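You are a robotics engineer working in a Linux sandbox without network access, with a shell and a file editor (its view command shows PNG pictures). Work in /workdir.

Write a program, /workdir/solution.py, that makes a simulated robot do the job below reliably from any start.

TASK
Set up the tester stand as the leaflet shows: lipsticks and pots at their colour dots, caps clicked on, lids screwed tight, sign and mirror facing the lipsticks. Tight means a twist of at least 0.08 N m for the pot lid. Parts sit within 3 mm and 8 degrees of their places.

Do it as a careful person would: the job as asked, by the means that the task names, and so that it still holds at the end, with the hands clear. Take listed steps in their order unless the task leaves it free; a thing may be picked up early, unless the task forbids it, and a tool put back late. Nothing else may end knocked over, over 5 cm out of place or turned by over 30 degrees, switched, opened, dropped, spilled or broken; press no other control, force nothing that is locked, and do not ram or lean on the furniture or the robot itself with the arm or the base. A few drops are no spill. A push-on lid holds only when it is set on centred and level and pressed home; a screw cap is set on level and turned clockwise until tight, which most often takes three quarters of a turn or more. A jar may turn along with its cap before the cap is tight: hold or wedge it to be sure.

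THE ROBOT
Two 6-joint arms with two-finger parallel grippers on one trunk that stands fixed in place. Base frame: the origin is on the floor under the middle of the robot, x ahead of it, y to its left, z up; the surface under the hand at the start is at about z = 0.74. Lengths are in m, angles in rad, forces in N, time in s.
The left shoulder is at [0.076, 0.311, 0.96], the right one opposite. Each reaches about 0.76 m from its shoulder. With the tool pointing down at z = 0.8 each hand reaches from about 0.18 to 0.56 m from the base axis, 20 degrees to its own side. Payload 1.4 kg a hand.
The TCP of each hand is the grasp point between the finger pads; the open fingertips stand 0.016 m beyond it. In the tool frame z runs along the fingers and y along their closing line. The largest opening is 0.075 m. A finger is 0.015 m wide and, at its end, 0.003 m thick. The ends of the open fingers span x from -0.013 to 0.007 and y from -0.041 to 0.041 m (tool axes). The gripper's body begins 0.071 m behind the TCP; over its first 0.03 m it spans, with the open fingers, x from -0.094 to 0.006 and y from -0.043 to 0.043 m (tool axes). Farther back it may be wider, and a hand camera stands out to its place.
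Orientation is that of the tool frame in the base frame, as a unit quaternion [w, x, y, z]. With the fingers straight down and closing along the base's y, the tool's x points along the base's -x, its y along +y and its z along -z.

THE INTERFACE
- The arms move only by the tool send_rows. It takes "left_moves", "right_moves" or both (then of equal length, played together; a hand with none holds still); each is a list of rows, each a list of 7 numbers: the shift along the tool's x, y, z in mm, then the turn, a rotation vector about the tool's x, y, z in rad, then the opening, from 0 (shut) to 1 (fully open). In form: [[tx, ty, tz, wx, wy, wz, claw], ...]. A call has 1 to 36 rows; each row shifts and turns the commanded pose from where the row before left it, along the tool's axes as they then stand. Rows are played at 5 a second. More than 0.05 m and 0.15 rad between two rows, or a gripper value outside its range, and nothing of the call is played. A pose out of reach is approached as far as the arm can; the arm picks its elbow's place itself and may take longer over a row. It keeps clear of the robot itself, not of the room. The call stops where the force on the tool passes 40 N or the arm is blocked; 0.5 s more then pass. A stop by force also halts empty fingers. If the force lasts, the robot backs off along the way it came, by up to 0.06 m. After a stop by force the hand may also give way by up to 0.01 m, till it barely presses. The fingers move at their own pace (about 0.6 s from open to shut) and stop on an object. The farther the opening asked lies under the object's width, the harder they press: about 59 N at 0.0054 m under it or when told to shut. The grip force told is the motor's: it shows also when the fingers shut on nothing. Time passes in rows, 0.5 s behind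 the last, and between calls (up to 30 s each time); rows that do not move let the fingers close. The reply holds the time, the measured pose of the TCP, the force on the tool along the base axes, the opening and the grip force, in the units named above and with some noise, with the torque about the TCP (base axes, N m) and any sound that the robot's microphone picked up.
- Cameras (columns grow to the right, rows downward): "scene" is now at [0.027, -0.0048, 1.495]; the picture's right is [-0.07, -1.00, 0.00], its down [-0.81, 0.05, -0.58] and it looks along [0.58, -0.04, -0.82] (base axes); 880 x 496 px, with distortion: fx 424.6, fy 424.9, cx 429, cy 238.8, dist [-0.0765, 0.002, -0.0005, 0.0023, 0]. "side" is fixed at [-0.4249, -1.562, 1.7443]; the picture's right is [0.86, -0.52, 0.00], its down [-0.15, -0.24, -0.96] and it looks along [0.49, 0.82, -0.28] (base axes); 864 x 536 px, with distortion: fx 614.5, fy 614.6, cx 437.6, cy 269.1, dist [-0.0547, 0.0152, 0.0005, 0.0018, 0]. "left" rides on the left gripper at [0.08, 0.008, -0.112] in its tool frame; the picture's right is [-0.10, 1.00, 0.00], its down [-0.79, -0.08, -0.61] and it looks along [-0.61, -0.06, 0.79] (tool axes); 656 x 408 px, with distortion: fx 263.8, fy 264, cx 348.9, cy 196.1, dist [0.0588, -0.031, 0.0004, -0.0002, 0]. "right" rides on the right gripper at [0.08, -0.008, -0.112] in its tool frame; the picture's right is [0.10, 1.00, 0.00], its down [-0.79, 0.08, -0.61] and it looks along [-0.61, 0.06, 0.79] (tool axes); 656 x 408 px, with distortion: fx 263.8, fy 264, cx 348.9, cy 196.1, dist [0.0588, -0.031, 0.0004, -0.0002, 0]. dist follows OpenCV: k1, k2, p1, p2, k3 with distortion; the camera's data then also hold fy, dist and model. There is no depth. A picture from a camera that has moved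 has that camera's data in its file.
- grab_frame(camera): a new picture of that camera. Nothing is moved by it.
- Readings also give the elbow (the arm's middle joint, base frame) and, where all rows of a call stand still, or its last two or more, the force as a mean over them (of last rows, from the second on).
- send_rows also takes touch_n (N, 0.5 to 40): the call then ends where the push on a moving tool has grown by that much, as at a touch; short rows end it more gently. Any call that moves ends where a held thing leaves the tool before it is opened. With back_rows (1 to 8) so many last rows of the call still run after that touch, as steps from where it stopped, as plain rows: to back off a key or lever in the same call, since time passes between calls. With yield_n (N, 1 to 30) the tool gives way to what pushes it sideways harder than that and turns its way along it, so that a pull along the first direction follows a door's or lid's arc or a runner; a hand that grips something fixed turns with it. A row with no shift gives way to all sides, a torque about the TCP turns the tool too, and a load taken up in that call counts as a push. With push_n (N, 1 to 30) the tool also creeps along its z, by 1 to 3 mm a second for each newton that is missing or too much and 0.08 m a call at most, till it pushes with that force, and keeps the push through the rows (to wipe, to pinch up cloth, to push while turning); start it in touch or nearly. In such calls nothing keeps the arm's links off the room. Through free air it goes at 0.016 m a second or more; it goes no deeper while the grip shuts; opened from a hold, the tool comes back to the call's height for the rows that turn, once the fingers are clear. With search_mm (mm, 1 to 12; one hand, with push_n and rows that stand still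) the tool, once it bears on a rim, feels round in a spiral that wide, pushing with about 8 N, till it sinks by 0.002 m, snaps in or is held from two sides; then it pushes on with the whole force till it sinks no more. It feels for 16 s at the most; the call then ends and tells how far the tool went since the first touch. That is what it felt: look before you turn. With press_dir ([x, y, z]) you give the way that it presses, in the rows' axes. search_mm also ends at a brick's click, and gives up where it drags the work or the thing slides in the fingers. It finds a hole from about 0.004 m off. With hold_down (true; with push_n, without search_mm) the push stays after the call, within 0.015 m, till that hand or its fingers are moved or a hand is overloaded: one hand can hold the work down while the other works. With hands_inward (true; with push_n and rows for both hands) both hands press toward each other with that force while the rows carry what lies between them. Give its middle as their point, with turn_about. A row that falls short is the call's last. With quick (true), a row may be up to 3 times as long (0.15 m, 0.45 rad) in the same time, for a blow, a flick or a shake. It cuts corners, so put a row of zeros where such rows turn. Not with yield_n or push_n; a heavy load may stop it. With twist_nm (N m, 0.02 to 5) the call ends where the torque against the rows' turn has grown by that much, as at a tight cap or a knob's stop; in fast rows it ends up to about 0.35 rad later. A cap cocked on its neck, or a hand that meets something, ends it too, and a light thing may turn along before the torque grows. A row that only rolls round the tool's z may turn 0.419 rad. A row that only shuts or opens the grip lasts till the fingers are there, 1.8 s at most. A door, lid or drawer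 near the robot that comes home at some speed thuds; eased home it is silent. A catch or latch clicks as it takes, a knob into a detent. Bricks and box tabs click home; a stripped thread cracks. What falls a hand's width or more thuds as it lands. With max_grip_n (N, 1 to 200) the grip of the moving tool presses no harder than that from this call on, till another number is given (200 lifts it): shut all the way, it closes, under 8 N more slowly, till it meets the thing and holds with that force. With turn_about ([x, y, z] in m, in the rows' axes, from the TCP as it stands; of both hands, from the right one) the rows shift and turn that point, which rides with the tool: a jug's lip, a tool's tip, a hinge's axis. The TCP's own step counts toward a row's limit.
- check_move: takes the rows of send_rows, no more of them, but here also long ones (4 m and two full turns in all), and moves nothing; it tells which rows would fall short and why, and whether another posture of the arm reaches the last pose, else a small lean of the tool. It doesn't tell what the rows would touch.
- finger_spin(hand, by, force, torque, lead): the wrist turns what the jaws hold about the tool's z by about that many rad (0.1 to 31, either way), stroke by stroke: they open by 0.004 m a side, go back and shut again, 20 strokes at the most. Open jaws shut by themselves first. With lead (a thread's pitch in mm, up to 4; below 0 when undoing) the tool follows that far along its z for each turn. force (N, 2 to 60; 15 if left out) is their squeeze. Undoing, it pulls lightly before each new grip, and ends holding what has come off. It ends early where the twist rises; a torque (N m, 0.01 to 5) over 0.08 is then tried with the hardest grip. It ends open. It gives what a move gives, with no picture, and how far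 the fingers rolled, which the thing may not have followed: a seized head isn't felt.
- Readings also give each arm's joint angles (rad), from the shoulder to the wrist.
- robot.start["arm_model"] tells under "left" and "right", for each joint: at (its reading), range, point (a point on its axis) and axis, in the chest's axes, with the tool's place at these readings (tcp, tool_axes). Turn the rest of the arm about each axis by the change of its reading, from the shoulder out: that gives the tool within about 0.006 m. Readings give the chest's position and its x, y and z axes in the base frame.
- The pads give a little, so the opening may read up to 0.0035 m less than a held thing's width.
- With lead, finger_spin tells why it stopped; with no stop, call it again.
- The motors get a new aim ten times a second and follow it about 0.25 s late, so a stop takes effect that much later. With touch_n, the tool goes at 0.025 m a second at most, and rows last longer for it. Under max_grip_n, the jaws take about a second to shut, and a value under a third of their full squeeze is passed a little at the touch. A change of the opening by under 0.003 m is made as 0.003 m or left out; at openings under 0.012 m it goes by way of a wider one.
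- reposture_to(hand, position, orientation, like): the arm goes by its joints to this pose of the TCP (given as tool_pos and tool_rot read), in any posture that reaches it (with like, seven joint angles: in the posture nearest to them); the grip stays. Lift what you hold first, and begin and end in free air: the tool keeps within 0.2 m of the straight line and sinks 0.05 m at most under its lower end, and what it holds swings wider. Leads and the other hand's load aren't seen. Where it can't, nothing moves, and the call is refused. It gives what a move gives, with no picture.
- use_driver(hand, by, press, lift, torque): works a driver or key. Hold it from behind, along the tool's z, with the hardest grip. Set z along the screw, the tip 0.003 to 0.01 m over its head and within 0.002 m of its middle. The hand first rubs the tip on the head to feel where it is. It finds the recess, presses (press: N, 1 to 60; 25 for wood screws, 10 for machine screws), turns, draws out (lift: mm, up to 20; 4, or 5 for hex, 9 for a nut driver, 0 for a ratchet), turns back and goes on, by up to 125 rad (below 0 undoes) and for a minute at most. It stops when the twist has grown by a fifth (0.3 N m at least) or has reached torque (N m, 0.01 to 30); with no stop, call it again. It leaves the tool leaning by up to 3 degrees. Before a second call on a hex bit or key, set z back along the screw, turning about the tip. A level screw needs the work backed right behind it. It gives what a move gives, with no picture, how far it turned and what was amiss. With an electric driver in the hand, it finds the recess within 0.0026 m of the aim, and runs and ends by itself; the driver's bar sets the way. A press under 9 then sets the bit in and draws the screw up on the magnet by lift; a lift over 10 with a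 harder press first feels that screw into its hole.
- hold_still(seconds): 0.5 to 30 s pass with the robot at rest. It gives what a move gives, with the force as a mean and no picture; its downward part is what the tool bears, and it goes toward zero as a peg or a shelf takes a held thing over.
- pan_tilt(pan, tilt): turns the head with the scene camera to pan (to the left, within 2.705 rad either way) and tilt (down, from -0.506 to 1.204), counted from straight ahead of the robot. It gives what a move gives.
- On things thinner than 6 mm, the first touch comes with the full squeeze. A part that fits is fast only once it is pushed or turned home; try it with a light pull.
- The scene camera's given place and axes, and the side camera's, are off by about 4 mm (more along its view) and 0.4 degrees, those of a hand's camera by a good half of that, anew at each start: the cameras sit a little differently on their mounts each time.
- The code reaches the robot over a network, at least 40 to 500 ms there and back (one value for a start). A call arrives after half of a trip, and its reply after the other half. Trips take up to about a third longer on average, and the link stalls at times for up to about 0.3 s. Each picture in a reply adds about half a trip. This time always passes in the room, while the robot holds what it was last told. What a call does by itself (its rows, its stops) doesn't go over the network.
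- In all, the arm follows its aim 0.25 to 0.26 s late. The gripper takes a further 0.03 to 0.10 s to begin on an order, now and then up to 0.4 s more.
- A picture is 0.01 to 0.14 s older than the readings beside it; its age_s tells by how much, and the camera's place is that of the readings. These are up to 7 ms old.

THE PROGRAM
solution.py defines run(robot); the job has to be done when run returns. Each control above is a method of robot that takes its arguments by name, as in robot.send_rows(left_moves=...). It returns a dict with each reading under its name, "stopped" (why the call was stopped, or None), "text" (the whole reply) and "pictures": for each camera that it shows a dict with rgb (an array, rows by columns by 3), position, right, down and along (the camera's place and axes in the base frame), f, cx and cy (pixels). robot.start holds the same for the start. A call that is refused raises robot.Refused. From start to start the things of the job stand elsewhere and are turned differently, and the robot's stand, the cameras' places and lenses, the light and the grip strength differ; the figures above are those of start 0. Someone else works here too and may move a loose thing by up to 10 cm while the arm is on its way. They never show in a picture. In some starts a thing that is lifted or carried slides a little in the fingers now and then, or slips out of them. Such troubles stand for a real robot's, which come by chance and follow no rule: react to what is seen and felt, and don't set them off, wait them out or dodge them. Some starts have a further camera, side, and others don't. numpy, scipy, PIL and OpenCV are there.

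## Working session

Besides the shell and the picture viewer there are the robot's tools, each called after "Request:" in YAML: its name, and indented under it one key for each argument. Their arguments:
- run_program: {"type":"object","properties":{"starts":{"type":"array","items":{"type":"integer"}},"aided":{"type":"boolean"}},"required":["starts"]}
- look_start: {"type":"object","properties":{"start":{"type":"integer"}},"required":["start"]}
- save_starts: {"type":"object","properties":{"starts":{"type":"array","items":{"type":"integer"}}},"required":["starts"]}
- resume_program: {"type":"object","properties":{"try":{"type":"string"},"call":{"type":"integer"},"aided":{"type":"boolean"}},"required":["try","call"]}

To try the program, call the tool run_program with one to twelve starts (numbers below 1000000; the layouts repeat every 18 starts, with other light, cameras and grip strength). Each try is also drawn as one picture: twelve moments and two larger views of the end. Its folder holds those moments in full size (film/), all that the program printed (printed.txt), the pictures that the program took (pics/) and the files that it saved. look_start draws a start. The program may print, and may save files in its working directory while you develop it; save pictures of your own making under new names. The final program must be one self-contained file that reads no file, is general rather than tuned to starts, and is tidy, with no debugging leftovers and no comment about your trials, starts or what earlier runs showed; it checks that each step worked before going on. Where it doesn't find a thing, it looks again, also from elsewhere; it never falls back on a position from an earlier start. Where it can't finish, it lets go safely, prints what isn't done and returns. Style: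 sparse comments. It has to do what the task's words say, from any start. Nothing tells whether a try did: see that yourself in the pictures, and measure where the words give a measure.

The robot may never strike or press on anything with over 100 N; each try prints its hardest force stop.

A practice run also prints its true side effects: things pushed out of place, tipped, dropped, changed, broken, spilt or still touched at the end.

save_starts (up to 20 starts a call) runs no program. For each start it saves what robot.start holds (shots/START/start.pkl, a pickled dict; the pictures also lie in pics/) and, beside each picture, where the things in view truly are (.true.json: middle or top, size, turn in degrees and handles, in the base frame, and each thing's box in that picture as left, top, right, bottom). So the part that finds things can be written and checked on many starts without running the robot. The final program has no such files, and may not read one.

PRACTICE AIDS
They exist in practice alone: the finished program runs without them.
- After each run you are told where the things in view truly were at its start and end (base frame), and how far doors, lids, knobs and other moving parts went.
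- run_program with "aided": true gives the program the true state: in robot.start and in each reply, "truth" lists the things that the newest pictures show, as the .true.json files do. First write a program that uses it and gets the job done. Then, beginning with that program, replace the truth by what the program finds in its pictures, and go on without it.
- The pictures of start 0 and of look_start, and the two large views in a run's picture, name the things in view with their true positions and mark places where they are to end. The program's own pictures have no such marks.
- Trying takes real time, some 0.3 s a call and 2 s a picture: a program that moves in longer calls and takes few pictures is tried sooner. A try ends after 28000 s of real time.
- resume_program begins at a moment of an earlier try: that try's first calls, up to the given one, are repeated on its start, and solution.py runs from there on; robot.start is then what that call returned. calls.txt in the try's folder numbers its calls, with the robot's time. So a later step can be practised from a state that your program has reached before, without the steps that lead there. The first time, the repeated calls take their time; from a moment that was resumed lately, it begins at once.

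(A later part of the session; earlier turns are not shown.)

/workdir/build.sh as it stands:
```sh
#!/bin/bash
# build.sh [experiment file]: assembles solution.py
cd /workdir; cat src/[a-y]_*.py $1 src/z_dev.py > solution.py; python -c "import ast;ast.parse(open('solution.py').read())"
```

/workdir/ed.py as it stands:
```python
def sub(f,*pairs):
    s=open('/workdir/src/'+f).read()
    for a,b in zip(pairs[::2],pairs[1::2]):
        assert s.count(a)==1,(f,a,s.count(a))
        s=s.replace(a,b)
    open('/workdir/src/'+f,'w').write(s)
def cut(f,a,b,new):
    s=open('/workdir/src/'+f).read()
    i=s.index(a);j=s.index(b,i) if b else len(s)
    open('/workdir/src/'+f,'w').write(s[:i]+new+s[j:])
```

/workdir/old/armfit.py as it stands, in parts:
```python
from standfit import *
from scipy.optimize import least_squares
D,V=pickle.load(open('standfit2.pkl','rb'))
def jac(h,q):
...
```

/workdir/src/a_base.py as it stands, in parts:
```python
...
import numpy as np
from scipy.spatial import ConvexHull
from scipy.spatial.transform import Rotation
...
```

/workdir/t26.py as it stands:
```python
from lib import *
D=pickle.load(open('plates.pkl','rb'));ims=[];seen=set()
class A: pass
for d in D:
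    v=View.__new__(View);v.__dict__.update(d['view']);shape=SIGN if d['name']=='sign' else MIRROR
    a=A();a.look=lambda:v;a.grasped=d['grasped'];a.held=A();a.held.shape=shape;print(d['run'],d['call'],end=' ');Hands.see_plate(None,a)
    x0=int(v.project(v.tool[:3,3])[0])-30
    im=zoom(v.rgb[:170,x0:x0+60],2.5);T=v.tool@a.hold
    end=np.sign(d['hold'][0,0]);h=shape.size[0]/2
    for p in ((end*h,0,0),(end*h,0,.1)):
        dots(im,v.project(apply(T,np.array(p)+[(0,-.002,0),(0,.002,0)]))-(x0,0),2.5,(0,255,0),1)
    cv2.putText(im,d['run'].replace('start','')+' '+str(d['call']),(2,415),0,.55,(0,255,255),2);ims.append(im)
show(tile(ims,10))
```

```bash
cd /workdir && python - <<'E'
from ed import *
sub('a_base.py','from scipy.spatial import ConvexHull','from scipy.optimize import least_squares\nfrom scipy.spatial import ConvexHull')
E
./build.sh; time python t26.py; cat src/k_hand.py src/h_cell.py
```

```text
038_start0 1028 held plate 1.07
plate 0.8 [ -0.4   0.   -0.    2.2 -36.3   0.7]
038_start0 1065 held plate 0.64
plate 0.68 [ 0.4  0.1 -0.   6.  44.6 -1.8]
038_start1 897 held plate 1.2
plate 0.84 [  0.4   0.    0.   -0.1 -12.3   0.6]
038_start1 910 held plate 1.19
plate 0.89 [  0.4  -0.    0.    0.5 -12.4   0.6]
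038_start1 943 held plate 0.53
plate 0.68 [ -0.4   0.1  -0.    8.7 -11.9  -2.5]
038_start2 1212 held plate 1.02
plate 0.95 [ -0.9  -0.   -0.    0.6 -27.6   0.2]
038_start2 1245 held plate 0.48
plate 0.68 [ 0.4  0.1 -0.   3.2 28.1 -4. ]
038_start4 850 held plate 1.02
plate 0.9 [ -0.4   0.1  -0.   -0.8 -35.8   3.8]
038_start4 884 held plate 0.72
plate 0.63 [-0.4 -0.1  0.   5.3 -4.1  3.2]
038_start6 833 held plate 1.01
plate 0.95 [ -1.3   0.1  -0.    5.1 -19.7   1.7]
038_start6 870 held plate 0.61
plate 0.63 [-1.6  0.1  0.  12.6  3.8 -5.1]
038_start7 1251 held plate 1.02
plate 0.95 [ -0.7   0.1  -0.    0.2 -28.8   2.5]
038_start7 1288 held plate 0.56
plate 0.42 [ 0.8 -0.  -0.   6.4 12.2  2.5]
040_start10 1174 held plate 0.94
plate 0.95 [ 0.7  0.2  0.   2.1 -3.7  5.7]
040_start10 1213 held plate 0.53
plate 0.58 [ -1.6   0.   -0.   -0.8 -20.   -1. ]
040_start11 1236 held plate 1.04
plate 0.75 [ 2.4  0.1 -0.1  4.5 19.9  2.6]
040_start11 1273 held plate 0.66
plate 0.3 [-1.2 -0.   0.1 10.1 52.3  0.3]
040_start11 1286 held plate 0.73
plate 0.68 [ -1.2   0.1   0.1   1.9 108.6  -3.8]
040_start5 1105 held plate 0.96
plate 1.0 [ -0.9   0.2   0.    0.  -11.6   6.4]
040_start5 1140 held plate 0.58
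plate 0.45 [ -1.6   0.   -0.    0.7 -12.   -0.7]
040_start8 618 held plate 0.8
plate 0.9 [  0.4   0.1   0.   -1.3 -20.2   3. ]
040_start8 1281 held plate 0.91
plate 0.85 [ 0.8 -0.   0.   2.8  3.8  1.5]
040_start8 1320 held plate 0.81
plate 0.37 [  -0.5    0.    -0.1   -1.1 -131.9    0.3]
040_start8 1333 held plate 0.72
plate 0.11 [   0.4   -0.     0.    -0.3 -140.     2. ]
040_start9 439 held plate 0.83
plate 1.0 [ 1.6  0.1 -0.   2.9 -4.8  3.7]
040_start9 1168 held plate 0.96
plate 0.91 [ 8.8  0.1  0.   3.4 -4.5  3.2]
040_start9 1181 held plate 1.04
plate 0.86 [ 8.8  0.1  0.   3.9 -4.4  2.6]
040_start9 1405 held plate 0.58
plate 0.74 [ 1.2  0.  -0.  -1.3  4.1 -1.2]
# ---------------------------------------------------------------- picking up and setting down

class Hands(Cell):
    def descend(self, arm, depth, step=SLOW):
        if depth > 0:
            arm.line(shifted(arm.pose(), -depth * EZ), step)

    def release(self, arm, opening):
        """Takes the strain off the arm, opens the fingers and draws them back."""
        arm.relax()
        arm.held = None
        arm.grip(opening)
        T = arm.pose()
        for back in (0.04, 0.028, 0.015):
            if arm.joints(shifted(T, way_out(T) * back)) is not None:
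                return arm.line(shifted(T, way_out(T) * back))

    def see_hold(self, arm, suspicious=False):
        """Looks how the part sits in the fingers, in which it may have slid; returns the view."""
        part, view = arm.held, arm.look()
        if part.kind not in HOLDERS:
            if arm.last_seen:
                self.see_slide(arm, view, suspicious)
            if part.kind is not CAPS or not arm.last_seen:
                T, score = fit_shape(part.shape, view, view.tool @ arm.grasped, view.tool[:3, :3] @ arm.level,
                                     (0.004, 0.0003, 0.001), (0.004, 0.015, 0.004))
                print("hold", round(score, 2), (untwist(inv(view.tool) @ T @ inv(arm.hold)) * 1e3).round(1))
                arm.hold = inv(view.tool) @ T
        arm.last_seen, part.T = view, view.tool @ arm.hold
        return view

    def see_slide(self, arm, view, suspicious):
        shape, fall = arm.held.shape, unit(view.tool[2, :3] * (-1, 0, -1))
        slid, aside = np.array(list(itertools.product(range(-6, 21), range(-3, 4)))).T * MM
        middles = apply(arm.hold, shape.middle) + slid[:, None] * fall + aside[:, None] * np.cross(fall, EY)
        now, before = (shape.score([v], (v.tool @ arm.hold)[:3, :3], apply(v.tool, middles)) - 12 * np.abs(aside)
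                       for v in (view, arm.last_seen))
        best, stayed, was = now.argmax(), now[slid == 0].max(), before[slid == 0].max()
        gain = now[best] - stayed - max(before[best] - was, -0.02)
        if abs(slid[best]) > 3.5 * MM and gain > (0.14 if shape is CAP else 0.06):
            print("SLID", slid[best], aside[best], now[best], stayed, before[best], was, suspicious)
            if suspicious or stayed < 0.6 * was and now[best] > 0.85 * was:
                print("NOTE slide taken")
                arm.hold = arm.grasped = shifted(arm.hold, slid[best] * fall)

    def see_plate(self, arm):
        """Fits the outline of the held plate, which the camera sees edge on against the table."""
        view, pinch = arm.look(), frame(inv(arm.grasped)[:3, 3])
        T = find_held_plate(arm.held.shape, view, view.tool @ arm.grasped, pinch)
        edges, paints = arm.held.shape.outline(apply(inv(T), view.T[:3, 3]))
        edges = edges[(paints >= 0) & view.sees(apply(T, edges[:, :3]))]
        edges = np.c_[edges[:, :3] - pinch[:3, 3], edges[:, 3:6], -edges[:, 6:]]
        seen, _, share = fit_edges([(view, edges)], T @ pinch, T @ pinch, firmness((0.0005, 0.0005, 0.0005, 0.015, 0.005, 0.015)),
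                                   (4, 3, 2, 1.5))
        print("plate", round(share, 2), (untwist(inv(view.tool @ arm.grasped @ pinch) @ seen) * 1e3).round(1))
        arm.hold = inv(view.tool) @ seen @ inv(pinch)

    def inspect(self, arm, part, seat, plan, thorough):
        """Looks closely at the part, in doubt from several sides; returns the plan as it then stands."""
        arm.opening = OPEN
        T, before = part.T @ plan[1].G, part.T
        self.attempt, height = T, TABLE + (0.125 if part.kind in HOLDERS else 0.088)
        self.travel(arm, arm.model(self.raised(arm, shifted(T, way_out(T) * 0.02), height), 0))
        views = [arm.look()]
        if thorough or self.table.in_sight(part, views[0].T[:3, 3]) < 0.7 or not self.table.spot(part, views):
            if not self.table.spot(part, self.look_round(arm, part, views)):
                raise Setback("the %s is not where it was" % part.kind.name)
        moved = untwist(inv(before) @ part.T)
        if norm(moved[:3]) > 0.003 or norm(moved[3:]) > 0.08 or arm.joints(part.T @ plan[1].G) is None:
            plan = Planner(self.table, arm, part).plan(seat)
        if not plan:
            raise Setback("the %s is out of reach" % part.kind.name)
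        return plan

    def approach(self, arm, part, grasp, sure):
        """Brings the open fingers round the part; unless it is sure to be there, gives up where it does not show."""
        arm.opening = grasp.opening
        T = self.attempt = part.T @ grasp.G
        self.travel(arm, shifted(T, way_out(T) * 0.045))
        for back in (0.02, 0, 0.018, 0):
            if arm.line(shifted(part.T @ grasp.G, way_out(T) * back), learn=back > 0):
                raise Setback("the hand was stopped near the " + part.kind.name)
            if not self.table.sharpen(part, arm.look()) and not sure:
                print("NOTE doubt")
                return False
            miss = untwist(inv(arm.pose()) @ part.T @ grasp.G)
            if not back: print("miss", (miss * 1e3).round(1))
            if norm(miss[:3]) < 3 * MM:
                break
        return True

    def draw_plate(self, arm, T):
        """Tips the plate toward the slant of the fingers as they close, and draws it out of its holder."""
        slant = T[:3, 2] * (1, 1, 0)
        arm.line(shifted(arm.pose(), -0.022 * slant), CREEP)
        arm.grip(0, THE_SIGN.squeeze)
        print("pinch", arm.width, (arm.pose() - T)[:3, 3], arm.force)
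        for _ in range(2):
            arm.line(shifted(T, 0.032 * EZ - 0.04 * slant), CREEP)
            print("drawn", (arm.pose() - T)[:3, 3], arm.width, arm.force)
            if arm.pose()[2, 3] > T[2, 3] + 0.018:
                break

    def take(self, arm, part, seat, plan):
        """Grasps and lifts the part; returns the plan as it stands after a close look."""
        for thorough in (False, True):
            plan = self.inspect(arm, part, seat, plan, thorough)
            grasp = plan[1]
            print("take", part.kind.name, round(plan[0], 2), plan[3], "lean", np.degrees(np.arctan2(-grasp.square[2, 0], -grasp.square[2, 2])).round(), "skew", grasp.skew, grasp.opening, grasp.height)
            if self.approach(arm, part, grasp, thorough):
                break
        miss = untwist(inv(arm.pose()) @ part.T @ grasp.G)
        if part.kind in HOLDERS:
            self.draw_plate(arm, part.T @ grasp.G)
        width = arm.grip(0, 200 if part.kind in HOLDERS else part.kind.squeeze)
        print("width", width, arm.reply[arm.name + "_gripper_force"])
        if not max(grasp.width - 0.0045, 0.0015) < width < grasp.width + (0.005 if grasp.width > 0.04 else 0.002):
            self.release(arm, grasp.opening)
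            raise Setback("the grip missed the " + part.kind.name)
        part.seat, arm.held, arm.hold = None, part, twist(miss * (1, 0, 1, 0, 1, 0)) @ inv(grasp.square)
        up = unit(arm.pose()[2, :3] * (1, 0, 1))
        arm.grasped, arm.level, arm.last_seen = arm.hold, np.c_[np.cross(EY, up), EY, up], None
        self.see_hold(arm)
        arm.line(shifted(arm.pose(), 0.018 * EZ), learn=True)
        return plan

    def holds_on(self, arm):
        return arm.held and arm.grip(0, arm.held.kind.squeeze) > 0.002

    def put_aside(self, arm):
        """Empties the hand; a part that it still holds is set down at a free spot, level as it is."""
        if self.holds_on(arm):
            part, R = arm.held, (arm.pose() @ arm.hold)[:3, :3]
            R = min((rot(np.cross(way, EZ)) @ R for way in (*R.T, *-R.T) if way[2] > 0.5), key=lambda level: norm(rotvec(level @ R.T)))
            spot = Planner(self.table, arm, part).free_spots()[0]
            goals = [posed(part.shape, spot + part.shape.height(R) * EZ, rot(spin * EZ) @ R) for spin in SPINS]
            self.set_down(arm, min(goals, key=lambda goal: awkwardness(arm, goal @ inv(arm.hold)) or 9))
        arm.held = None

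    def set_down(self, arm, goal):
        part = arm.held
        self.travel(arm, shifted(goal, 0.018 * EZ) @ inv(arm.hold))
        arm.line(shifted(goal, -2.5 * MM * EZ) @ inv(arm.hold))
        print("down", (untwist(inv(goal) @ arm.pose() @ arm.hold) * 1e3).round(1))
        self.release(arm, round(arm.width + 0.013, 3))
        part.T = goal


# ---------------------------------------------------------------- moving and looking

SAFE = TABLE + 0.135
LOOSE = (0.05, 0.05, 0.05, 0.2, 0.2, 0.2)
# azimuth from the arm's own direction, tilt, roll (degrees), distance, place along the stand
SIGHTS = ((0, 10, 0, 0.16, 0), (0, 10, 55, 0.13, 0.05), (25, 25, -40, 0.13, -0.05), (-25, 25, -70, 0.13, 0.04),
          (0, 35, 20, 0.17, -0.03))
# place ahead of the mat's middle and outward from it, azimuth
SURVEY = ((-0.24, 0, 0), (-0.1, 0.04, 25), (-0.08, -0.08, -20), (0.02, -0.07, 20), (0.03, 0.06, -25))
# further places, ahead of the robot and toward the arm's side
OUTSKIRTS = ((0.26, 0.42), (0.26, 0.17), (0.24, -0.05), (0.36, -0.22), (0.48, -0.02), (0.6, 0.02), (0.72, 0.15), (0.72, 0.35))


class Cell:
    """The robot, moving over the table and looking at it."""

    def __init__(self, robot):
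        self.robot = robot
        self.arms = {name: Arm(robot, name) for name in ("left", "right")}
        self.active, self.table, self.attempt, self.head = None, None, None, np.eye(4)
        self.stands, self.sightings = [], {arm: [] for arm in self.arms.values()}
        self.surveys = {arm: itertools.count() for arm in self.arms.values()}

    def outline(self, arm):
        points = hand_points(arm.opening)
        return np.vstack([points, apply(arm.hold, arm.held.shape.hull)]) if arm.held else points

    def raised(self, arm, T, height):
        """Joints for T lifted until hand and load are this high."""
        for _ in range(2):
            q = arm.nearest(shifted(T, max(0, height - apply(T, self.outline(arm))[:, 2].min()) * EZ))
            T = arm.model(q, 0)
        return q

    def route(self, arm, T):
        """Joint targets for the lowest way to T that passes well over everything."""
        goal = arm.nearest(T)
        obstacles, points = self.table.obstacles(arm.held) if self.table else [], self.outline(arm)
        options = []
        for height in TABLE + np.array([0.06, 0.085, 0.11, 0.135, 0.17] if self.table else [0.17]):
            up, over = self.raised(arm, arm.pose(), height), self.raised(arm, T, height)
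            count = int(np.abs(over - up).max() / 0.25) + 1
            across = [self.raised(arm, arm.model(up + (over - up) * i / count, 0), height) for i in range(1, count)]
            way = [up, *across, over]
            gap = min(clearance(apply(arm.model(a + (b - a) * t, 0), points), obstacles, 0.018)
                      for a, b in zip(way, way[1:]) for t in (0, 0.25, 0.5, 0.75, 1))
            options.append((gap, way))
            if gap >= 0.018:
                break
        path = [arm.q]
        for q in max(options, key=lambda option: option[0])[1] + [goal]:
            if np.abs(q - path[-1]).max() > 0.012:
                path.append(q)
        return path[1:-1] + [goal]

    def travel(self, arm, T):
        if self.active not in (None, arm):
            self.park(self.active)
        self.active = arm
        if arm.calls > 8:
            arm.anchor()
        stopped = arm.drive(self.route(arm, T), FAST)
        if stopped:
            raise Setback("the arm was stopped on its way: " + stopped)

    def park(self, arm):
        self.active = arm
        self.travel(arm, frame((0.24, -0.52 * arm.side, 0.97), pointing(-0.8 * arm.side, 0.1)))
        self.active = None

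    def overview(self):
        if self.active:
            self.park(self.active)
        view = View(self.robot.grab_frame(camera="scene")["pictures"]["scene"])
        view.T = self.head @ view.T
        return view

    def locate_stand(self):
        for pan, tilt in ((-0.08, 1.0), (0.1, 1.1), (-0.25, 0.9)):
            if pan != -0.08 or not self.table:
                self.robot.pan_tilt(pan=pan, tilt=tilt)
            view = self.overview()
            T = find_stand(view)
            if T is None:
                continue
            if not self.table:
                self.head = flattened(T) @ inv(T)
                view.T = self.head @ view.T
                self.table = Table(flattened(T))
            self.table.place_stand(T)
            self.table.see_fixtures(view)
            return view
        raise Setback("the stand is not to be seen")

    def facing(self, arm, target, azimuth=0.0, tilt=0.0, roll=0.0, distance=0.13):
        """A reachable pose from which the hand camera sees the target clear of the fingers."""
        radial = heading(target - arm.base)
        for more in np.radians(np.arange(0, 50, 5)):
            R = pointing(radial + azimuth, tilt + more, roll)
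            T = frame(target - R[:, 2] * distance, R)
            T = shifted(T, max(0, SAFE - apply(T, self.outline(arm))[:, 2].min()) * EZ)
            q = arm.joints(T)
            if q is not None and min(arm.room(q), clearance(apply(T, self.outline(arm)), self.table.obstacles())) > 0.015:
                return T
        return None

    def look_round(self, arm, part, views):
        """Adds two clear views of the part from sides that differ from those of the views at hand."""
        poses = [self.facing(arm, part.middle(), azimuth, tilt, roll, 0.1)
                 for azimuth, tilt, roll in itertools.product((-0.5, 0, 0.5), (0, 0.5), (-1.5, -0.7, 0, 0.7, 1.5))]
        eyes = [(T, (T @ arm.mount)[:3, 3]) for T in poses if T is not None]

        def merit(eye):
            ray = unit(eye - part.middle())
            novelty = min(norm(ray - unit(view.T[:3, 3] - part.middle())) for view in views)
            return 2 * self.table.in_sight(part, eye) + min(novelty, 0.7) + 0.5 * ray[2]

        for _ in range(2 * bool(eyes)):
            self.travel(arm, max(eyes, key=lambda pair: merit(pair[1]))[0])
            views = views + [arm.look()]
        return views

    def sight_fingers(self, arm):
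        self.travel(arm, frame((0.3, -0.25 * arm.side, 0.93), pointing(0, -0.15)))
        view = arm.look()
        seen, H, share = fit_fingers(view)
        if share > 0.6:
            self.sightings[arm].append(sighting(None, view, seen, H, (2e-4, 2e-4, 2e-4, 5e-3, 5e-3, 5e-3)))

    def sight_stand(self, arm, sights):
        """Looks at the stand from several sides and calibrates the arm on it."""
        stand, sightings, seen_count = self.table.stand, self.sightings[arm], 0
        self.stands.append(stand)
        for azimuth, tilt, roll, distance, along in sights:
            T = self.facing(arm, apply(stand, np.array([along, 0, 0.03])), *np.radians((azimuth, tilt, roll)), distance)
            if T is None:
                continue
            self.travel(arm, T)
            view = arm.look()
            for slide in (24, 55) if len(sightings) > 2 else (55,):
                seen, H, share = fit_stand(view, stand, LOOSE, slide)
                if share > 0.6:
                    sightings.append(sighting(len(self.stands) - 1, view, seen, H, (3e-4,) * 3 + (1e-3,) * 3))
                    misfit = calibrate(arm, sightings, self.stands)
                    print(arm.name, round(share, 2), (untwist(inv(stand) @ seen) * 1e3).round(1), misfit.round(0))
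                    seen_count += misfit[-1] < 15
                    break
        return seen_count

    def survey(self, arm, kinds, views, places=()):
        """Looks over the arm's side of the table, each time from elsewhere, and finds these kinds of parts anew."""
        mat, views, count = self.table.mats[arm.side > 0], list(views), next(self.surveys[arm])
        sights = [(mat[:3, 3] + (ahead, -outward * arm.side, 0.01), azimuth) for ahead, outward, azimuth in SURVEY]
        sights += [(np.r_[place[:2], TABLE + 0.01], azimuth) for place in places for azimuth in (-20, 20)[count % 2:]]
        arm.opening = OPEN
        for k, (target, azimuth) in enumerate(sights):
            roll = (0, 0.8, -0.8)[count % 3] * (-1) ** k
            T = self.facing(arm, target, np.radians(azimuth) * arm.side, roll=roll, distance=0.15)
            if T is not None:
                self.travel(arm, T)
                views.append(arm.look())
        keep_views(views)
        self.table.identify(views, kinds)

    def see_stand(self, view):
        """The stand's pose in this view's own terms."""
        view = view.copy()
        for part in self.table.parts:
            if (part.T[:3, 3] - view.T[:3, 3]) @ view.T[:3, 2] > 0.02:
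                part.hide(view)
        for slide in (0, 12):
            T, _, share = fit_stand(view, self.table.stand, (0.004, 0.004, 0.002, 0.005, 0.005, 0.02), slide)
            if share > 0.55:
                print("stand", round(share, 2), (untwist(inv(self.table.stand) @ T) * 1e3).round(1))
                self.table.place_stand(T)
                return T
        raise Setback("the stand is not where it was")
real	0m11.272s
user	0m10.034s
sys	0m0.400s
```

View /workdir/v/a.png

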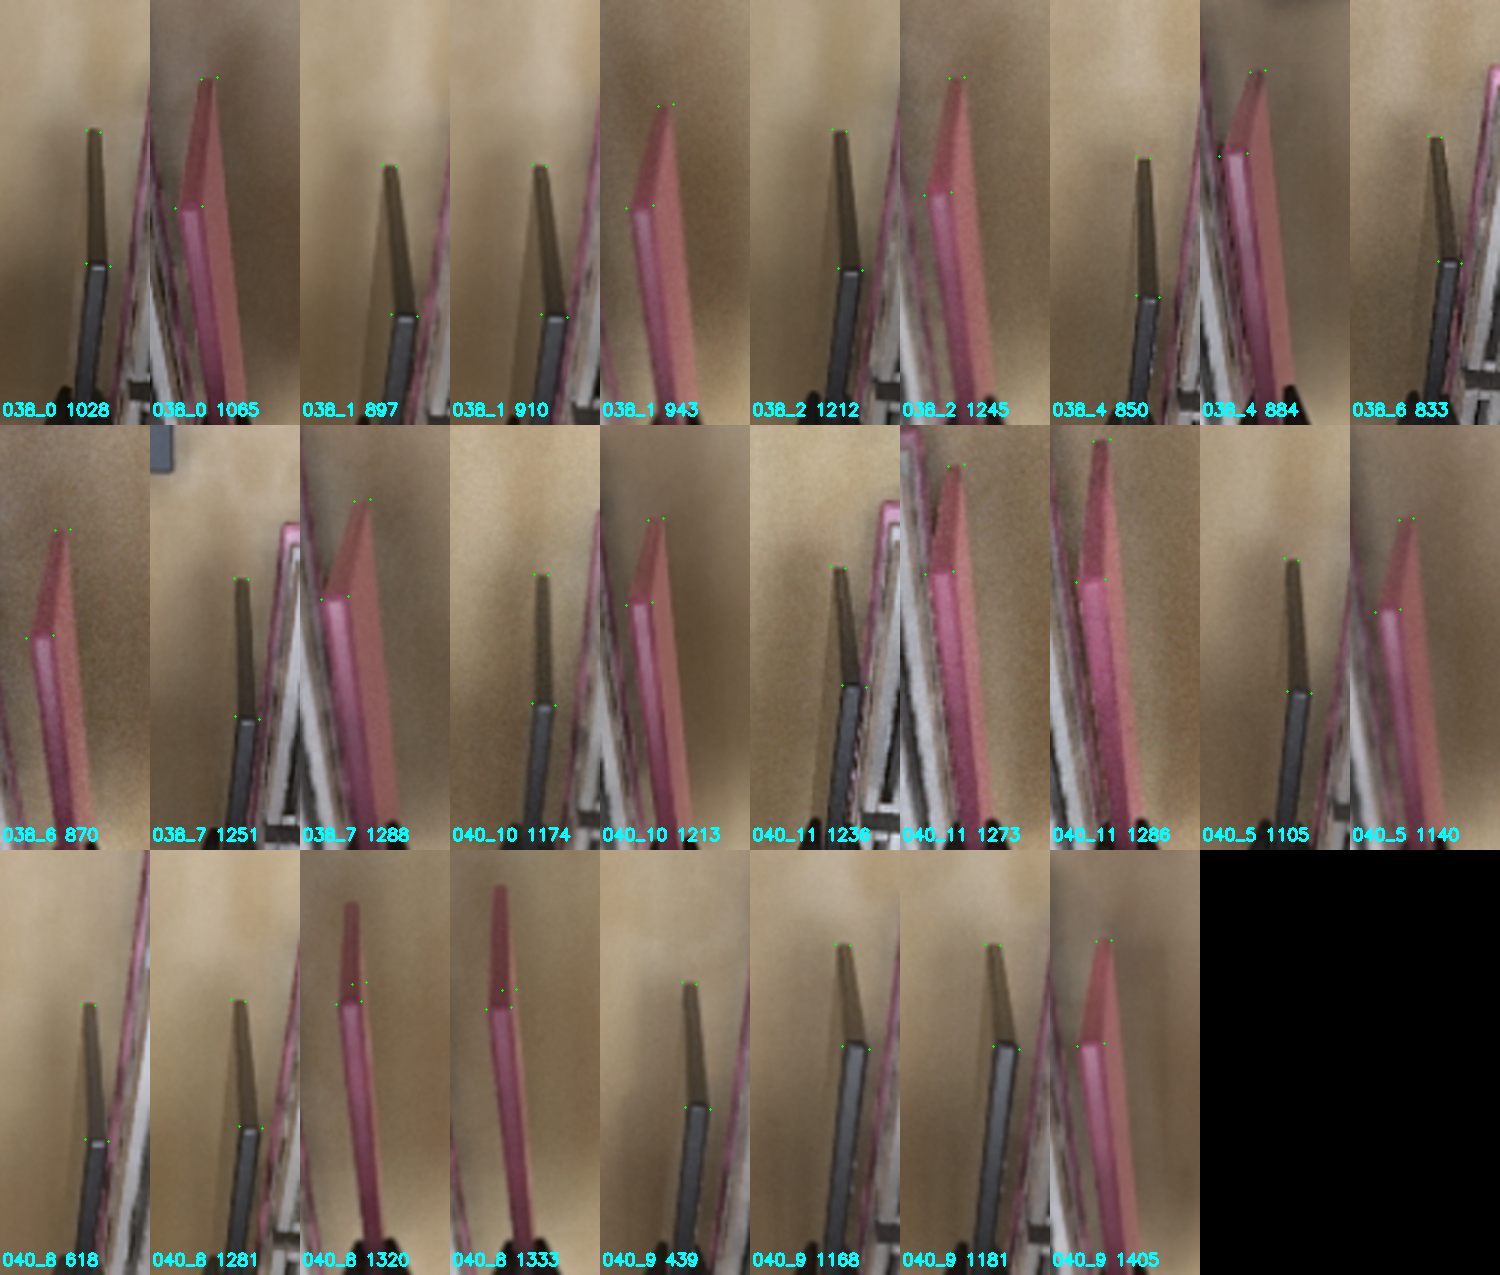

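```bash
cd /workdir && cat src/e_parts.py src/e_search.py
```

```text
# ---------------------------------------------------------------- colours and shapes

PAINTS = {
    "red": [(150, 25, 35), (85, 24, 22)], "orange": [(200, 102, 45), (145, 75, 38)],
    "pink": [(195, 110, 150), (130, 68, 80)], "purple": [(82, 36, 98), (46, 24, 46)],
    "brown": [(100, 54, 34), (66, 42, 30)], "green": [(85, 122, 88)], "yellow": [(165, 145, 68)],
    "blue": [(75, 108, 148)], "gold": [(130, 90, 30), (75, 58, 25)],
    "copper": [(112, 70, 58), (70, 48, 46), (175, 125, 115), (42, 28, 26), (88, 54, 31)],
    "swab": [(125, 120, 115), (200, 198, 195), (80, 75, 68)],
    "white": [(215, 218, 220)], "mat": [(80, 87, 94)], "wood": [(175, 155, 124)], "card": [(112, 98, 72)],
    "black": [(22, 22, 22), (44, 40, 35)], "rose": [(135, 95, 110)], "clear": [], "frost": [], "open": []}
PAINT = {name: i for i, name in enumerate(PAINTS)}


def paint_table():
    """For each paint and each colour of 32 x 32 x 32, how likely the colour shows that paint."""
    def features(rgb):
        r, g, b = np.log(np.asarray(rgb) + 12.0)
        return (r - b) / 2 ** 0.5 + 1j * (r + b - 2 * g) / 6 ** 0.5, (r + g + b) / 3

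    chroma, light = features(np.indices((32, 32, 32)).reshape(3, -1) * 8 + 3.5)
    table = np.zeros((len(PAINTS), len(light)), np.float32)
    for row, tones in zip(table, PAINTS.values()):
        for tone, level in map(features, tones):
            off = (chroma - tone) * np.exp(-1j * np.angle(tone))
            along, across = 0.05 + 0.2 * abs(tone), 0.035 + 0.07 * abs(tone)
            far = (off.real / along) ** 2 + (off.imag / across) ** 2 + ((light - level) / 0.4) ** 2
            row += np.exp(-far / 2) / (along * across) ** 0.5
    weight = np.where(np.arange(len(table)) < PAINT["white"], 0.2, 1)[:, None]
    weight[PAINT["swab"]] = 0.01
    return np.float32(table / (table * (1 - weight) + (table * weight).sum(0) + 0.3))


PAINT_TABLE = paint_table()


def likeness(paint, rgb):
    coarse = (rgb >> 3).astype(np.int32)
    return PAINT_TABLE[paint, coarse[..., 0] << 10 | coarse[..., 1] << 5 | coarse[..., 2]]


def tone(rgb):
    """Lightness and warmth of colours."""
    red, green, blue = np.moveaxis(rgb + np.float32(5), -1, 0)
    return np.log(green), (red - blue) / (red + blue)


def sheen(inside, outside):
    """How much one tone looks like the other seen through clear plastic: greyer on wood, lighter elsewhere."""
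    (light, warm), (light_out, warm_out) = inside, outside
    greyer = np.clip((warm_out - warm) / 0.06, -1, 1) * (light > light_out - 0.3)
    lighter = np.clip((light - light_out) / 0.14, -1, 1) * (warm < np.maximum(warm_out, 0) + 0.03)
    return np.where(warm_out > 0.1, greyer, lighter)


def seen_mean(values, free):
    return (values * free).sum(1) / (free.sum(1) + 2)


CIRCLE = np.array([(np.cos(a), np.sin(a)) for a in np.arange(48) * np.pi / 24])


def oblong(x, y):
    return np.array([(x, y), (-x, y), (-x, -y), (x, -y)], float)


class Shape:
    """Bodies that are each an outline swept along a profile of (scale, z in mm, paint from there on)."""

    def __init__(self, *bodies):
        self.bodies, seams, spots = [], [], []
        for outline, profile in bodies:
            scale, z = np.array([row[:2] for row in profile], float).T
            paints = [PAINT[row[2]] for row in profile[:-1]]
            self.bodies.append((outline, scale * MM, z * MM + np.arange(len(z)) * 1e-9))
            corner = np.dstack([outline * scale[:, None, None], np.tile(z[:, None], len(outline))]) * MM
            onward = np.roll(corner, -1, 1)
            middle = (corner[1:] + corner[:-1] + onward[1:] + onward[:-1]) / 4
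            normal = unit(np.cross(onward[1:] - corner[:-1], corner[1:] - onward[:-1]))
            flat = len(outline) == 4
            for i, j in np.ndindex(middle.shape[:2]):
                lines = [(corner[i, j], corner[i + 1, j], (i, j - 1))]
                if i and (flat or j % 3 == 0):
                    lines.append((corner[i, j], onward[i, j], (i - 1, j)))
                for a, b, other in lines:
                    sharp = normal[i, j] @ normal[other] < 0.8 or paints[i] != paints[other[0]]
                    faces = [np.r_[unit(middle[f] - (a + b) / 2), normal[f], paints[f[0]]] for f in ((i, j), other)]
                    count = int(min(norm(b - a) / (3.5 * MM) + 1, 14))
                    seams += [np.r_[a + (b - a) * (k + 0.5) / count, unit(b - a), sharp, *faces] for k in range(count)]
                if norm(corner[i + 1, j] - corner[i, j]) > 2.5 * MM and (flat or j % 4 == 0):
                    for s, t in itertools.product((0.2, 0.5, 0.8) if flat else (0.5,), (0.3, 0.7)):
                        low, high = corner[i:i + 2, j] * (1 - s) + onward[i:i + 2, j] * s
                        spots.append(np.r_[low + (high - low) * t, normal[i, j], paints[i]])
        self.seams, self.spots = np.array(seams), np.array(spots)
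        self.size = np.abs(self.seams[:, :3]).max(0) * (2, 2, 1)
        self.middle = self.size * EZ / 2
        self.round = all(len(outline) > 4 for outline, _ in bodies)
        self.hull = self.seams[ConvexHull(self.seams[:, :3]).vertices, :3]

    @functools.cache
    def sunk(self, depth):
        """The shape as it shows with its foot hidden this deep."""
        shape = copy.copy(self)
        shape.seams, shape.spots = self.seams[self.seams[:, 2] > depth], self.spots[self.spots[:, 2] > depth]
        return shape

    def shaded(self, points, eye):
        """Whether the shape itself lies between the points and the eye."""
        path = points[:, None] + unit(eye - points)[:, None] * (1.6 ** np.arange(9) * MM)[:, None]
        inside = False
        for outline, scale, z in self.bodies:
            out = norm(path[..., :2]) if len(outline) > 4 else (np.abs(path[..., :2]) / outline[0]).max(-1)
            inside |= (out < 0.97 * np.interp(path[..., 2], z, scale, 0, 0)).any(1)
        return inside

    def outline(self, eye):
        """The edges that show from the eye, and the paint inside each (-1 for a mere crease)."""
        s = self.seams
        first, second = (np.einsum("ij,ij->i", eye - s[:, :3], s[:, k:k + 3]) > 0 for k in (10, 17))
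        keep = (first ^ second) | (first & second & (s[:, 6] > 0))
        s, first, second = s[keep], first[keep], second[keep]
        inside = np.where(first[:, None], s[:, 7:14], s[:, 14:21])
        paint = np.where(first & second & (s[:, 13] == s[:, 20]), -1, inside[:, 6])
        inward = inside[:, :3] - 0.3 * inside[:, 3:6] * (first ^ second)[:, None]
        keep = ~self.shaded(s[:, :3], eye)
        return np.c_[s[:, :6], inward][keep], paint[keep].astype(int)

    @functools.cache
    def template(self, direction, distance):
        eye = self.middle + unit(np.array(direction, float)) * 1.3 ** distance
        edges, inner = self.outline(eye)
        painted = (inner >= 0) & (inner != PAINT["open"])
        edges, inner = edges[painted], inner[painted]
        spots = self.spots[(unit(eye - self.spots[:, :3]) * self.spots[:, 3:6]).sum(1) > 0.4]
        spots = spots[~self.shaded(spots[:, :3], eye) & (spots[:, 6] < PAINT["clear"])]
        spots, few = spots[::len(spots) // 24 + 1], slice(None, None, len(edges) // 56 + 1)
        return edges[few], inner[few], spots[:, :3], spots[:, 6].astype(int)

    def match(self, view, R, centres, blur):
        """For the shape's middle at each of the centres: how well the view agrees, and the share of it in sight."""
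        eye = (view.T[:3, 3] - centres.mean(0)) @ R
        if self.round:
            R, eye = R @ rot(heading(eye) * EZ), np.array([np.hypot(eye[0], eye[1]), 0, eye[2]])
        edges, inner, spots, paints = self.template(tuple(np.round(unit(eye) * 16)), round(np.log(norm(eye)) / 0.262))
        feet = centres - R @ self.middle
        gap = image_edges(view, edges, frame(feet.mean(0), R))[1] * (1.1 + blur * view.f[0] / norm(eye))
        uv = view.project(np.vstack([edges[:, :3], spots]) @ R.T + feet[:, None])
        uv, on = uv[:, :len(edges)], uv[:, len(edges):]
        free = sample(view.free, uv)
        score = seen_mean(self.rim(view, inner, uv, gap), free)
        if len(spots):
            score = 0.6 * score + 0.4 * seen_mean(likeness(paints, sample(view.rgb, on)), sample(view.free, on))
        return score, free.mean(1)

    def rim(self, view, paints, uv, gap):
        inside, outside = sample(view.rgb, uv + gap), sample(view.rgb, uv - gap)
        contrast = np.minimum(norm(inside - np.float32(outside)) / 140, 0.35)
        return 0.65 * (likeness(paints, inside) - likeness(paints, outside)) + contrast

    def score(self, views, R, centres, blur=0.0):
        scores, shares = np.array([self.match(view, R, centres, blur) for view in views]).transpose(1, 0, 2)
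        return (scores * shares).sum(0) / (shares.sum(0) + 0.1)

    def height(self, R):
        """How high the middle is when the shape rests on a level surface."""
        return ((self.middle - self.hull) @ R[2]).max()


class Clear(Shape):
    """A clear tube with a frosted top and a gold ring that shows through it."""

    def outline(self, eye):
        edges, paints = super().outline(eye)
        ring = round_edge((0, 0, 1.2), 9.3, 1, 16)
        keep = (paints != PAINT["open"]) | (edges[:, 2] < 1 * MM)
        return np.vstack([edges[keep], ring]), np.r_[paints[keep], [PAINT["gold"]] * len(ring)]

    def rim(self, view, paints, uv, gap):
        tones = [tone(sample(view.rgb, uv + k * gap)) for k in (-2, -0.7, 0, 0.7, 2)]
        warm = np.array([warmth for _, warmth in tones])
        ring = np.clip((warm[1:4].max(0) - (warm[0] + warm[4]) / 2) / 0.06 - 0.3, -0.3, 1)
        return np.where(paints == PAINT["gold"], ring, sheen(tone(sample(view.rgb, uv + gap)), tone(sample(view.rgb, uv - gap))))


class Plate(Shape):
    """A plate with a coloured border whose lower edge is hidden in a slot."""

    def __init__(self, width, paint):
        super().__init__(slab(width, 4, 100, paint))
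        self.spots = self.spots[:0]

    def outline(self, eye):
        edges, paints = super().outline(eye)
        keep = (edges[:, 2] > 1 * MM) | (np.abs(edges[:, 4]) > 0.9)
        return edges[keep], paints[keep]


def slab(x, y, z, paint):
    return oblong(x / 2, y / 2), [(0, 0, paint), (1, 0, paint), (1, z, paint), (0, z)]


def lipstick(shade):
    return Shape((CIRCLE, [(0, 0, shade), (7.8, 0, shade), (9.3, 1.5, shade), (9.3, 26.6, "gold"), (9.4, 29, shade),
                           (9.3, 30, "open"), (7.4, 30, "gold"), (7.4, 48, "open"), (5.7, 48, shade), (5.7, 60, shade),
                           (4.85, 64.5, shade), (2, 68, shade), (0, 68)]))


def pot(shade):
    return Shape(slab(35.6, 35.6, 27, shade), (CIRCLE, [(14.8, 27, shade), (13.6, 34.6, shade), (12.4, 35.6, "white"), (0, 35.6)]))


LID = Shape((CIRCLE, [(0, 0, "gold"), (17.4, 0, "gold"), (17.3, 12, "gold"), (15.8, 13.4, "gold"), (0, 13.4)]))
CUP = Shape((CIRCLE, [(0, 0, "copper"), (16.5, 0, "copper"), (16.5, 50, "copper"), (11, 50, "open"),
                      (12, 62, "swab"), (13, 67, "swab"), (0, 69)]))
CAP = Clear((CIRCLE, [(0, 0, "open"), (10, 0, "open"), (10, 2.4, "clear"), (10, 43, "frost"), (0, 43)]))
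SIGN, MIRROR = Plate(150, "rose"), Plate(80, "black")
MAT, BIN = Shape(slab(220, 250, 6, "mat")), Shape(slab(210, 280, 90, "card"))
LEAFLET, STAND = Shape(slab(420, 4, 300, "white")), Shape(slab(280, 150, 32, "white"))


# ---------------------------------------------------------------- finding things

def lattice(reach, step, dimensions=2):
    line = np.arange(-round(reach / step), round(reach / step) + 1) * step
    return np.array([p + (0,) * (3 - dimensions) for p in itertools.product(line, repeat=dimensions)])


def posed(shape, centre, R):
    return frame(centre - R @ shape.middle, R)


def find_fixture(view, shape, around, reach, lean=0.0, turns=(0,)):
    """Pose of a large thing that stands on the table, about square to the robot."""
    centre, yaw = np.r_[around[:2], 0], -np.pi / 2
    for step, turns in ((0.008, turns), (0.004, (-0.02, 0, 0.02)), (0.002, (-0.01, 0, 0.01)), (0.001, (0,))):
        options = []
        for turn in turns:
            R = rot((yaw + turn) * EZ) @ rot(-lean * EX)
            centres = lattice(reach, step) + (*centre[:2], TABLE + shape.height(R))
            scores = shape.score([view], R, centres, step / 2)
            options.append((scores.max(), centres[scores.argmax()], yaw + turn, R))
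        score, centre, yaw, R = max(options, key=lambda option: option[0])
        reach = 2 * step
    return posed(shape, centre, R), score


def find_mats(view):
    floor = Floor(6 * MM)
    image = likeness(PAINT["mat"], sample(view.rgb, floor.pixels(view, TABLE)))
    guesses = [next(floor.best(image, framed(0.125, 0.11, 0.02), 0.15, [0], floor.xy[..., 1] * side < -0.08))
               for side in (-1, 1)]
    return [find_fixture(view, MAT, guess[1:3], 0.016, turns=(-0.08, -0.04, 0, 0.04, 0.08))[0] for guess in guesses]


def level(mats, points):
    """Height of the table or the mat under the points."""
    on = [(np.abs(apply(inv(mat), points)[..., :2]) < MAT.size[:2] / 2 + 2 * MM).all(-1) for mat in mats]
    return TABLE + MAT.size[2] * np.any(on, 0)


def clue_map(views, floor, paint, height):
    """Where, at this height over the table, the views agree on the paint."""
    total, count = 0.3 * np.log(0.08), 0.3
    for view in views:
        uv = floor.pixels(view, TABLE + height)
        rgb, free = sample(view.rgb, uv), np.float32(sample(view.free, uv))
        image = likeness(PAINT[paint], rgb)
        if paint == "clear":
            share = cv2.GaussianBlur(free, (0, 0), 4) + 0.001
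            around = [cv2.GaussianBlur(channel * free, (0, 0), 4) / share for channel in tone(rgb)]
            image = np.maximum(sheen(tone(rgb), around), 0)
        weight = cv2.GaussianBlur(free, (0, 0), 1.3) / (1 + (norm(floor.xy - view.T[:2, 3]) / (view.T[2, 3] - TABLE)) ** 4)
        total, count = total + weight * np.log(cv2.GaussianBlur(image * free, (0, 0), 1.3) + 0.08), count + weight
    return np.exp(total / count) - 0.08


def likely_spots(views, clue, obstacles, count):
    """The likeliest places of a thing of one paint, at one of some heights, with a second paint close by."""
    (paint, heights, partner), floor = clue, Floor(4 * MM, x=(0.2, 0.8))
    score = np.max([clue_map(views, floor, paint, height) for height in heights], 0)
    if partner:
        score *= cv2.dilate(clue_map(views, floor, partner, 0.02), np.ones((11, 11))) + 0.02
    points = np.dstack([floor.xy, np.full(score.shape, TABLE + 0.018)])
    for obstacle in obstacles:
        score *= distances(points, obstacle) > 0.003
    for _ in range(count):
        xy = floor.xy[np.unravel_index(score.argmax(), score.shape)]
        yield xy
        score[norm(floor.xy - xy) < 0.022] = 0


def best_views(views, point, count):
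    around = point + lattice(0.02, 0.02)
    merit = [view.sees(around).mean() ** 2 * view.f[0] / (norm(point - view.T[:3, 3]) + 0.15)
             * ((point - view.T[:3, 3]) @ view.T[:3, 2] > 0.05) for view in views]
    return [views[i] for i in np.argsort(merit)[::-1][:count] if merit[i] > 0]


def attitude(bearing, tilt):
    return rot(bearing * EZ) @ rot(tilt * EY)


def climb(shape, views, mats, centre, angles, step, leaning):
    """Improves the place of a resting thing and each of its angles."""
    def best(angles, reach):
        R, centres = attitude(*angles), centre + lattice(reach, step)
        centres[:, 2] = level(mats, centre) + shape.height(R)
        scores = shape.score(views, R, centres, step / 2)
        return scores.max(), centres[scores.argmax()], angles

    score, centre, angles = best(angles, 2 * step)
    for k in [0] * bool(not shape.round or abs(np.sin(angles[1])) > 0.01) + [1] * leaning:
        for sign in (-1, 1):
            for _ in range(4):
                option = best(angles + sign * np.eye(2)[k] * step * 50, step)
                if option[0] < score + 0.002:
                    break
                score, centre, angles = option
    return score - 0.04 * leaning, centre, angles, leaning


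def search(shape, views, mats, xy, tilts, reach=0.02):
    """The score and the pose of the shape, resting in its best way near xy."""
    centre = np.r_[xy, TABLE + 0.02]
    views, options = best_views(views, centre, 5), []
    if not views:
        return 0.0, None
    for tilt in tilts:
        bearings = np.arange(0, 360, 30) if tilt % 180 else [0] if shape.round else np.arange(0, 90, 15)
        for bearing in bearings:
            R = attitude(*np.radians((bearing, tilt)))
            centres = lattice(reach, 0.004 if tilt % 180 else 0.003) + centre
            centres[:, 2] = level(mats, centres) + shape.height(R)
            scores = shape.score(views[:3], R, centres, 0.002)
            options.append((scores.max(), centres[scores.argmax()], np.radians((bearing, tilt)), tilt % 90 > 0))
    ranked = sorted(options[1:], key=lambda option: -option[0])
    options = [climb(shape, views, mats, centre, angles, 0.002, leaning)
               for _, centre, angles, leaning in options[:1] + ranked[:3]]
    _, centre, angles, leaning = max(options, key=lambda option: option[0])
    score, centre, angles, _ = climb(shape, views, mats, centre, angles, 0.001, leaning)
    if isinstance(shape, Clear):
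        score *= min(max(view.f[0] / norm(centre - view.T[:3, 3]) for view in views) / 850, 1)
    return score, posed(shape, centre, attitude(*angles))


def find_plate(shape, views, around, reach):
    centre, yaw = apply(around, shape.middle), heading(around[:3, 0])
    views = best_views(views, centre, 4)
    for step, turn in ((0.003, 0.06), (0.001, 0.02)):
        centres = centre + lattice(reach, step)
        scores = np.array([shape.score(views, rot((yaw + k * turn) * EZ), centres, step / 3) for k in (-1, 0, 1)])
        k, i = np.unravel_index(scores.argmax(), scores.shape)
        centre, yaw, reach = centres[i], yaw + (k - 1) * turn, step
    return scores.max(), posed(shape, centre, rot(yaw * EZ))


def find_held_plate(shape, view, prior, pinch):
    """A held plate is seen edge on: its lower near corner ends a dark strip, and its upper one begins a bluer strip."""
    end, light = np.sign(apply(inv(prior), view.T[:3, 3])[0]) * shape.size[0] / 2, np.log(smoothed(view) + 10)
    corners = np.array([(end, 0, 0), (end, 0, shape.size[2]), (end / 2, 0, shape.size[2])]) - pinch[:3, 3]
    shifts, steps, options = np.arange(-16, 16, 0.4)[:, None] * MM * EX, np.array([1.5, 3, 6])[:, None, None], []
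    for roll, turn in itertools.product(np.arange(-0.04, 0.041, 0.01), np.arange(-0.3, 0.3, 0.008)):
        T = prior @ pinch @ twist((0, 0, 0, roll, turn, 0))
        low, high, top = view.project(apply(T, corners[:, None] + shifts))
        down, along = unit(low - high) * steps, unit(top - high) * steps
        tip = (sample(light, low + down) - sample(light, low - down))[..., 1].mean(0)
        edge = (sample(light, high + along) - sample(light, high + down))[..., 2].mean(0)
        scores = tip + 0.7 * np.minimum(edge, 0.9) - 4 * norm(shifts) - 0.3 * abs(turn) - abs(roll)
        options.append((scores.max(), T @ frame(shifts[scores.argmax()]) @ inv(pinch)))
    print("held plate", round(max(option[0] for option in options), 2))
    return max(options, key=lambda option: option[0])[1]


def fit_shape(shape, view, prior, axes, shift, turn, slope=(0, 0)):
    """The pose near the prior that the view shows, and its score. Shift and turn tell how freely the shape may
    move along and about the axes; as it moves, it rises by the slope."""
    shifts = np.array(list(itertools.product(*(np.arange(-8, 8.1) * MM if s > 0.0015 else [0] for s in shift)))) @ axes.T
    shifts[:, 2] += shifts[:, :2] @ slope
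    freest, centre, options = np.argmax(turn), apply(prior, shape.middle), []
    for angle in np.arange(-3, 4) * 0.05 if turn[freest] > 0.02 else [0]:
        R = rot(axes[:, freest] * angle) @ prior[:3, :3]
        scores = shape.score([view], R, centre + shifts) - 5 * norm(shifts) - 0.3 * abs(angle)
        options.append((scores.max(), posed(shape, centre + shifts[scores.argmax()], R)))
    T = max(options, key=lambda option: option[0])[1]
    if isinstance(shape, Clear):
        return T, shape.score([view], T[:3, :3], apply(T, shape.middle[None]))[0]
    edges, paints = shape.outline(apply(inv(T), view.T[:3, 3]))
    edges = np.c_[edges, paints][view.sees(apply(T, edges[:, :3])) & (paints >= 0)]
    if len(edges) < 10:
        return prior, 0.0
    edges[:, :3] -= shape.middle
    ways = np.kron(np.eye(2), prior[:3, :3].T @ axes)
    stiffness = ways @ firmness(np.r_[shift, turn]) @ ways.T + np.diag([0] * 5 + [1e8 * shape.round])
    middle = frame(shape.middle)
    T = fit_edges([(view, edges)], T @ middle, prior @ middle, stiffness, (2.5, 2, 1.5, 1.5))[0] @ inv(middle)
    return T, shape.score([view], T[:3, :3], apply(T, shape.middle[None]), 0.0005)[0]
```

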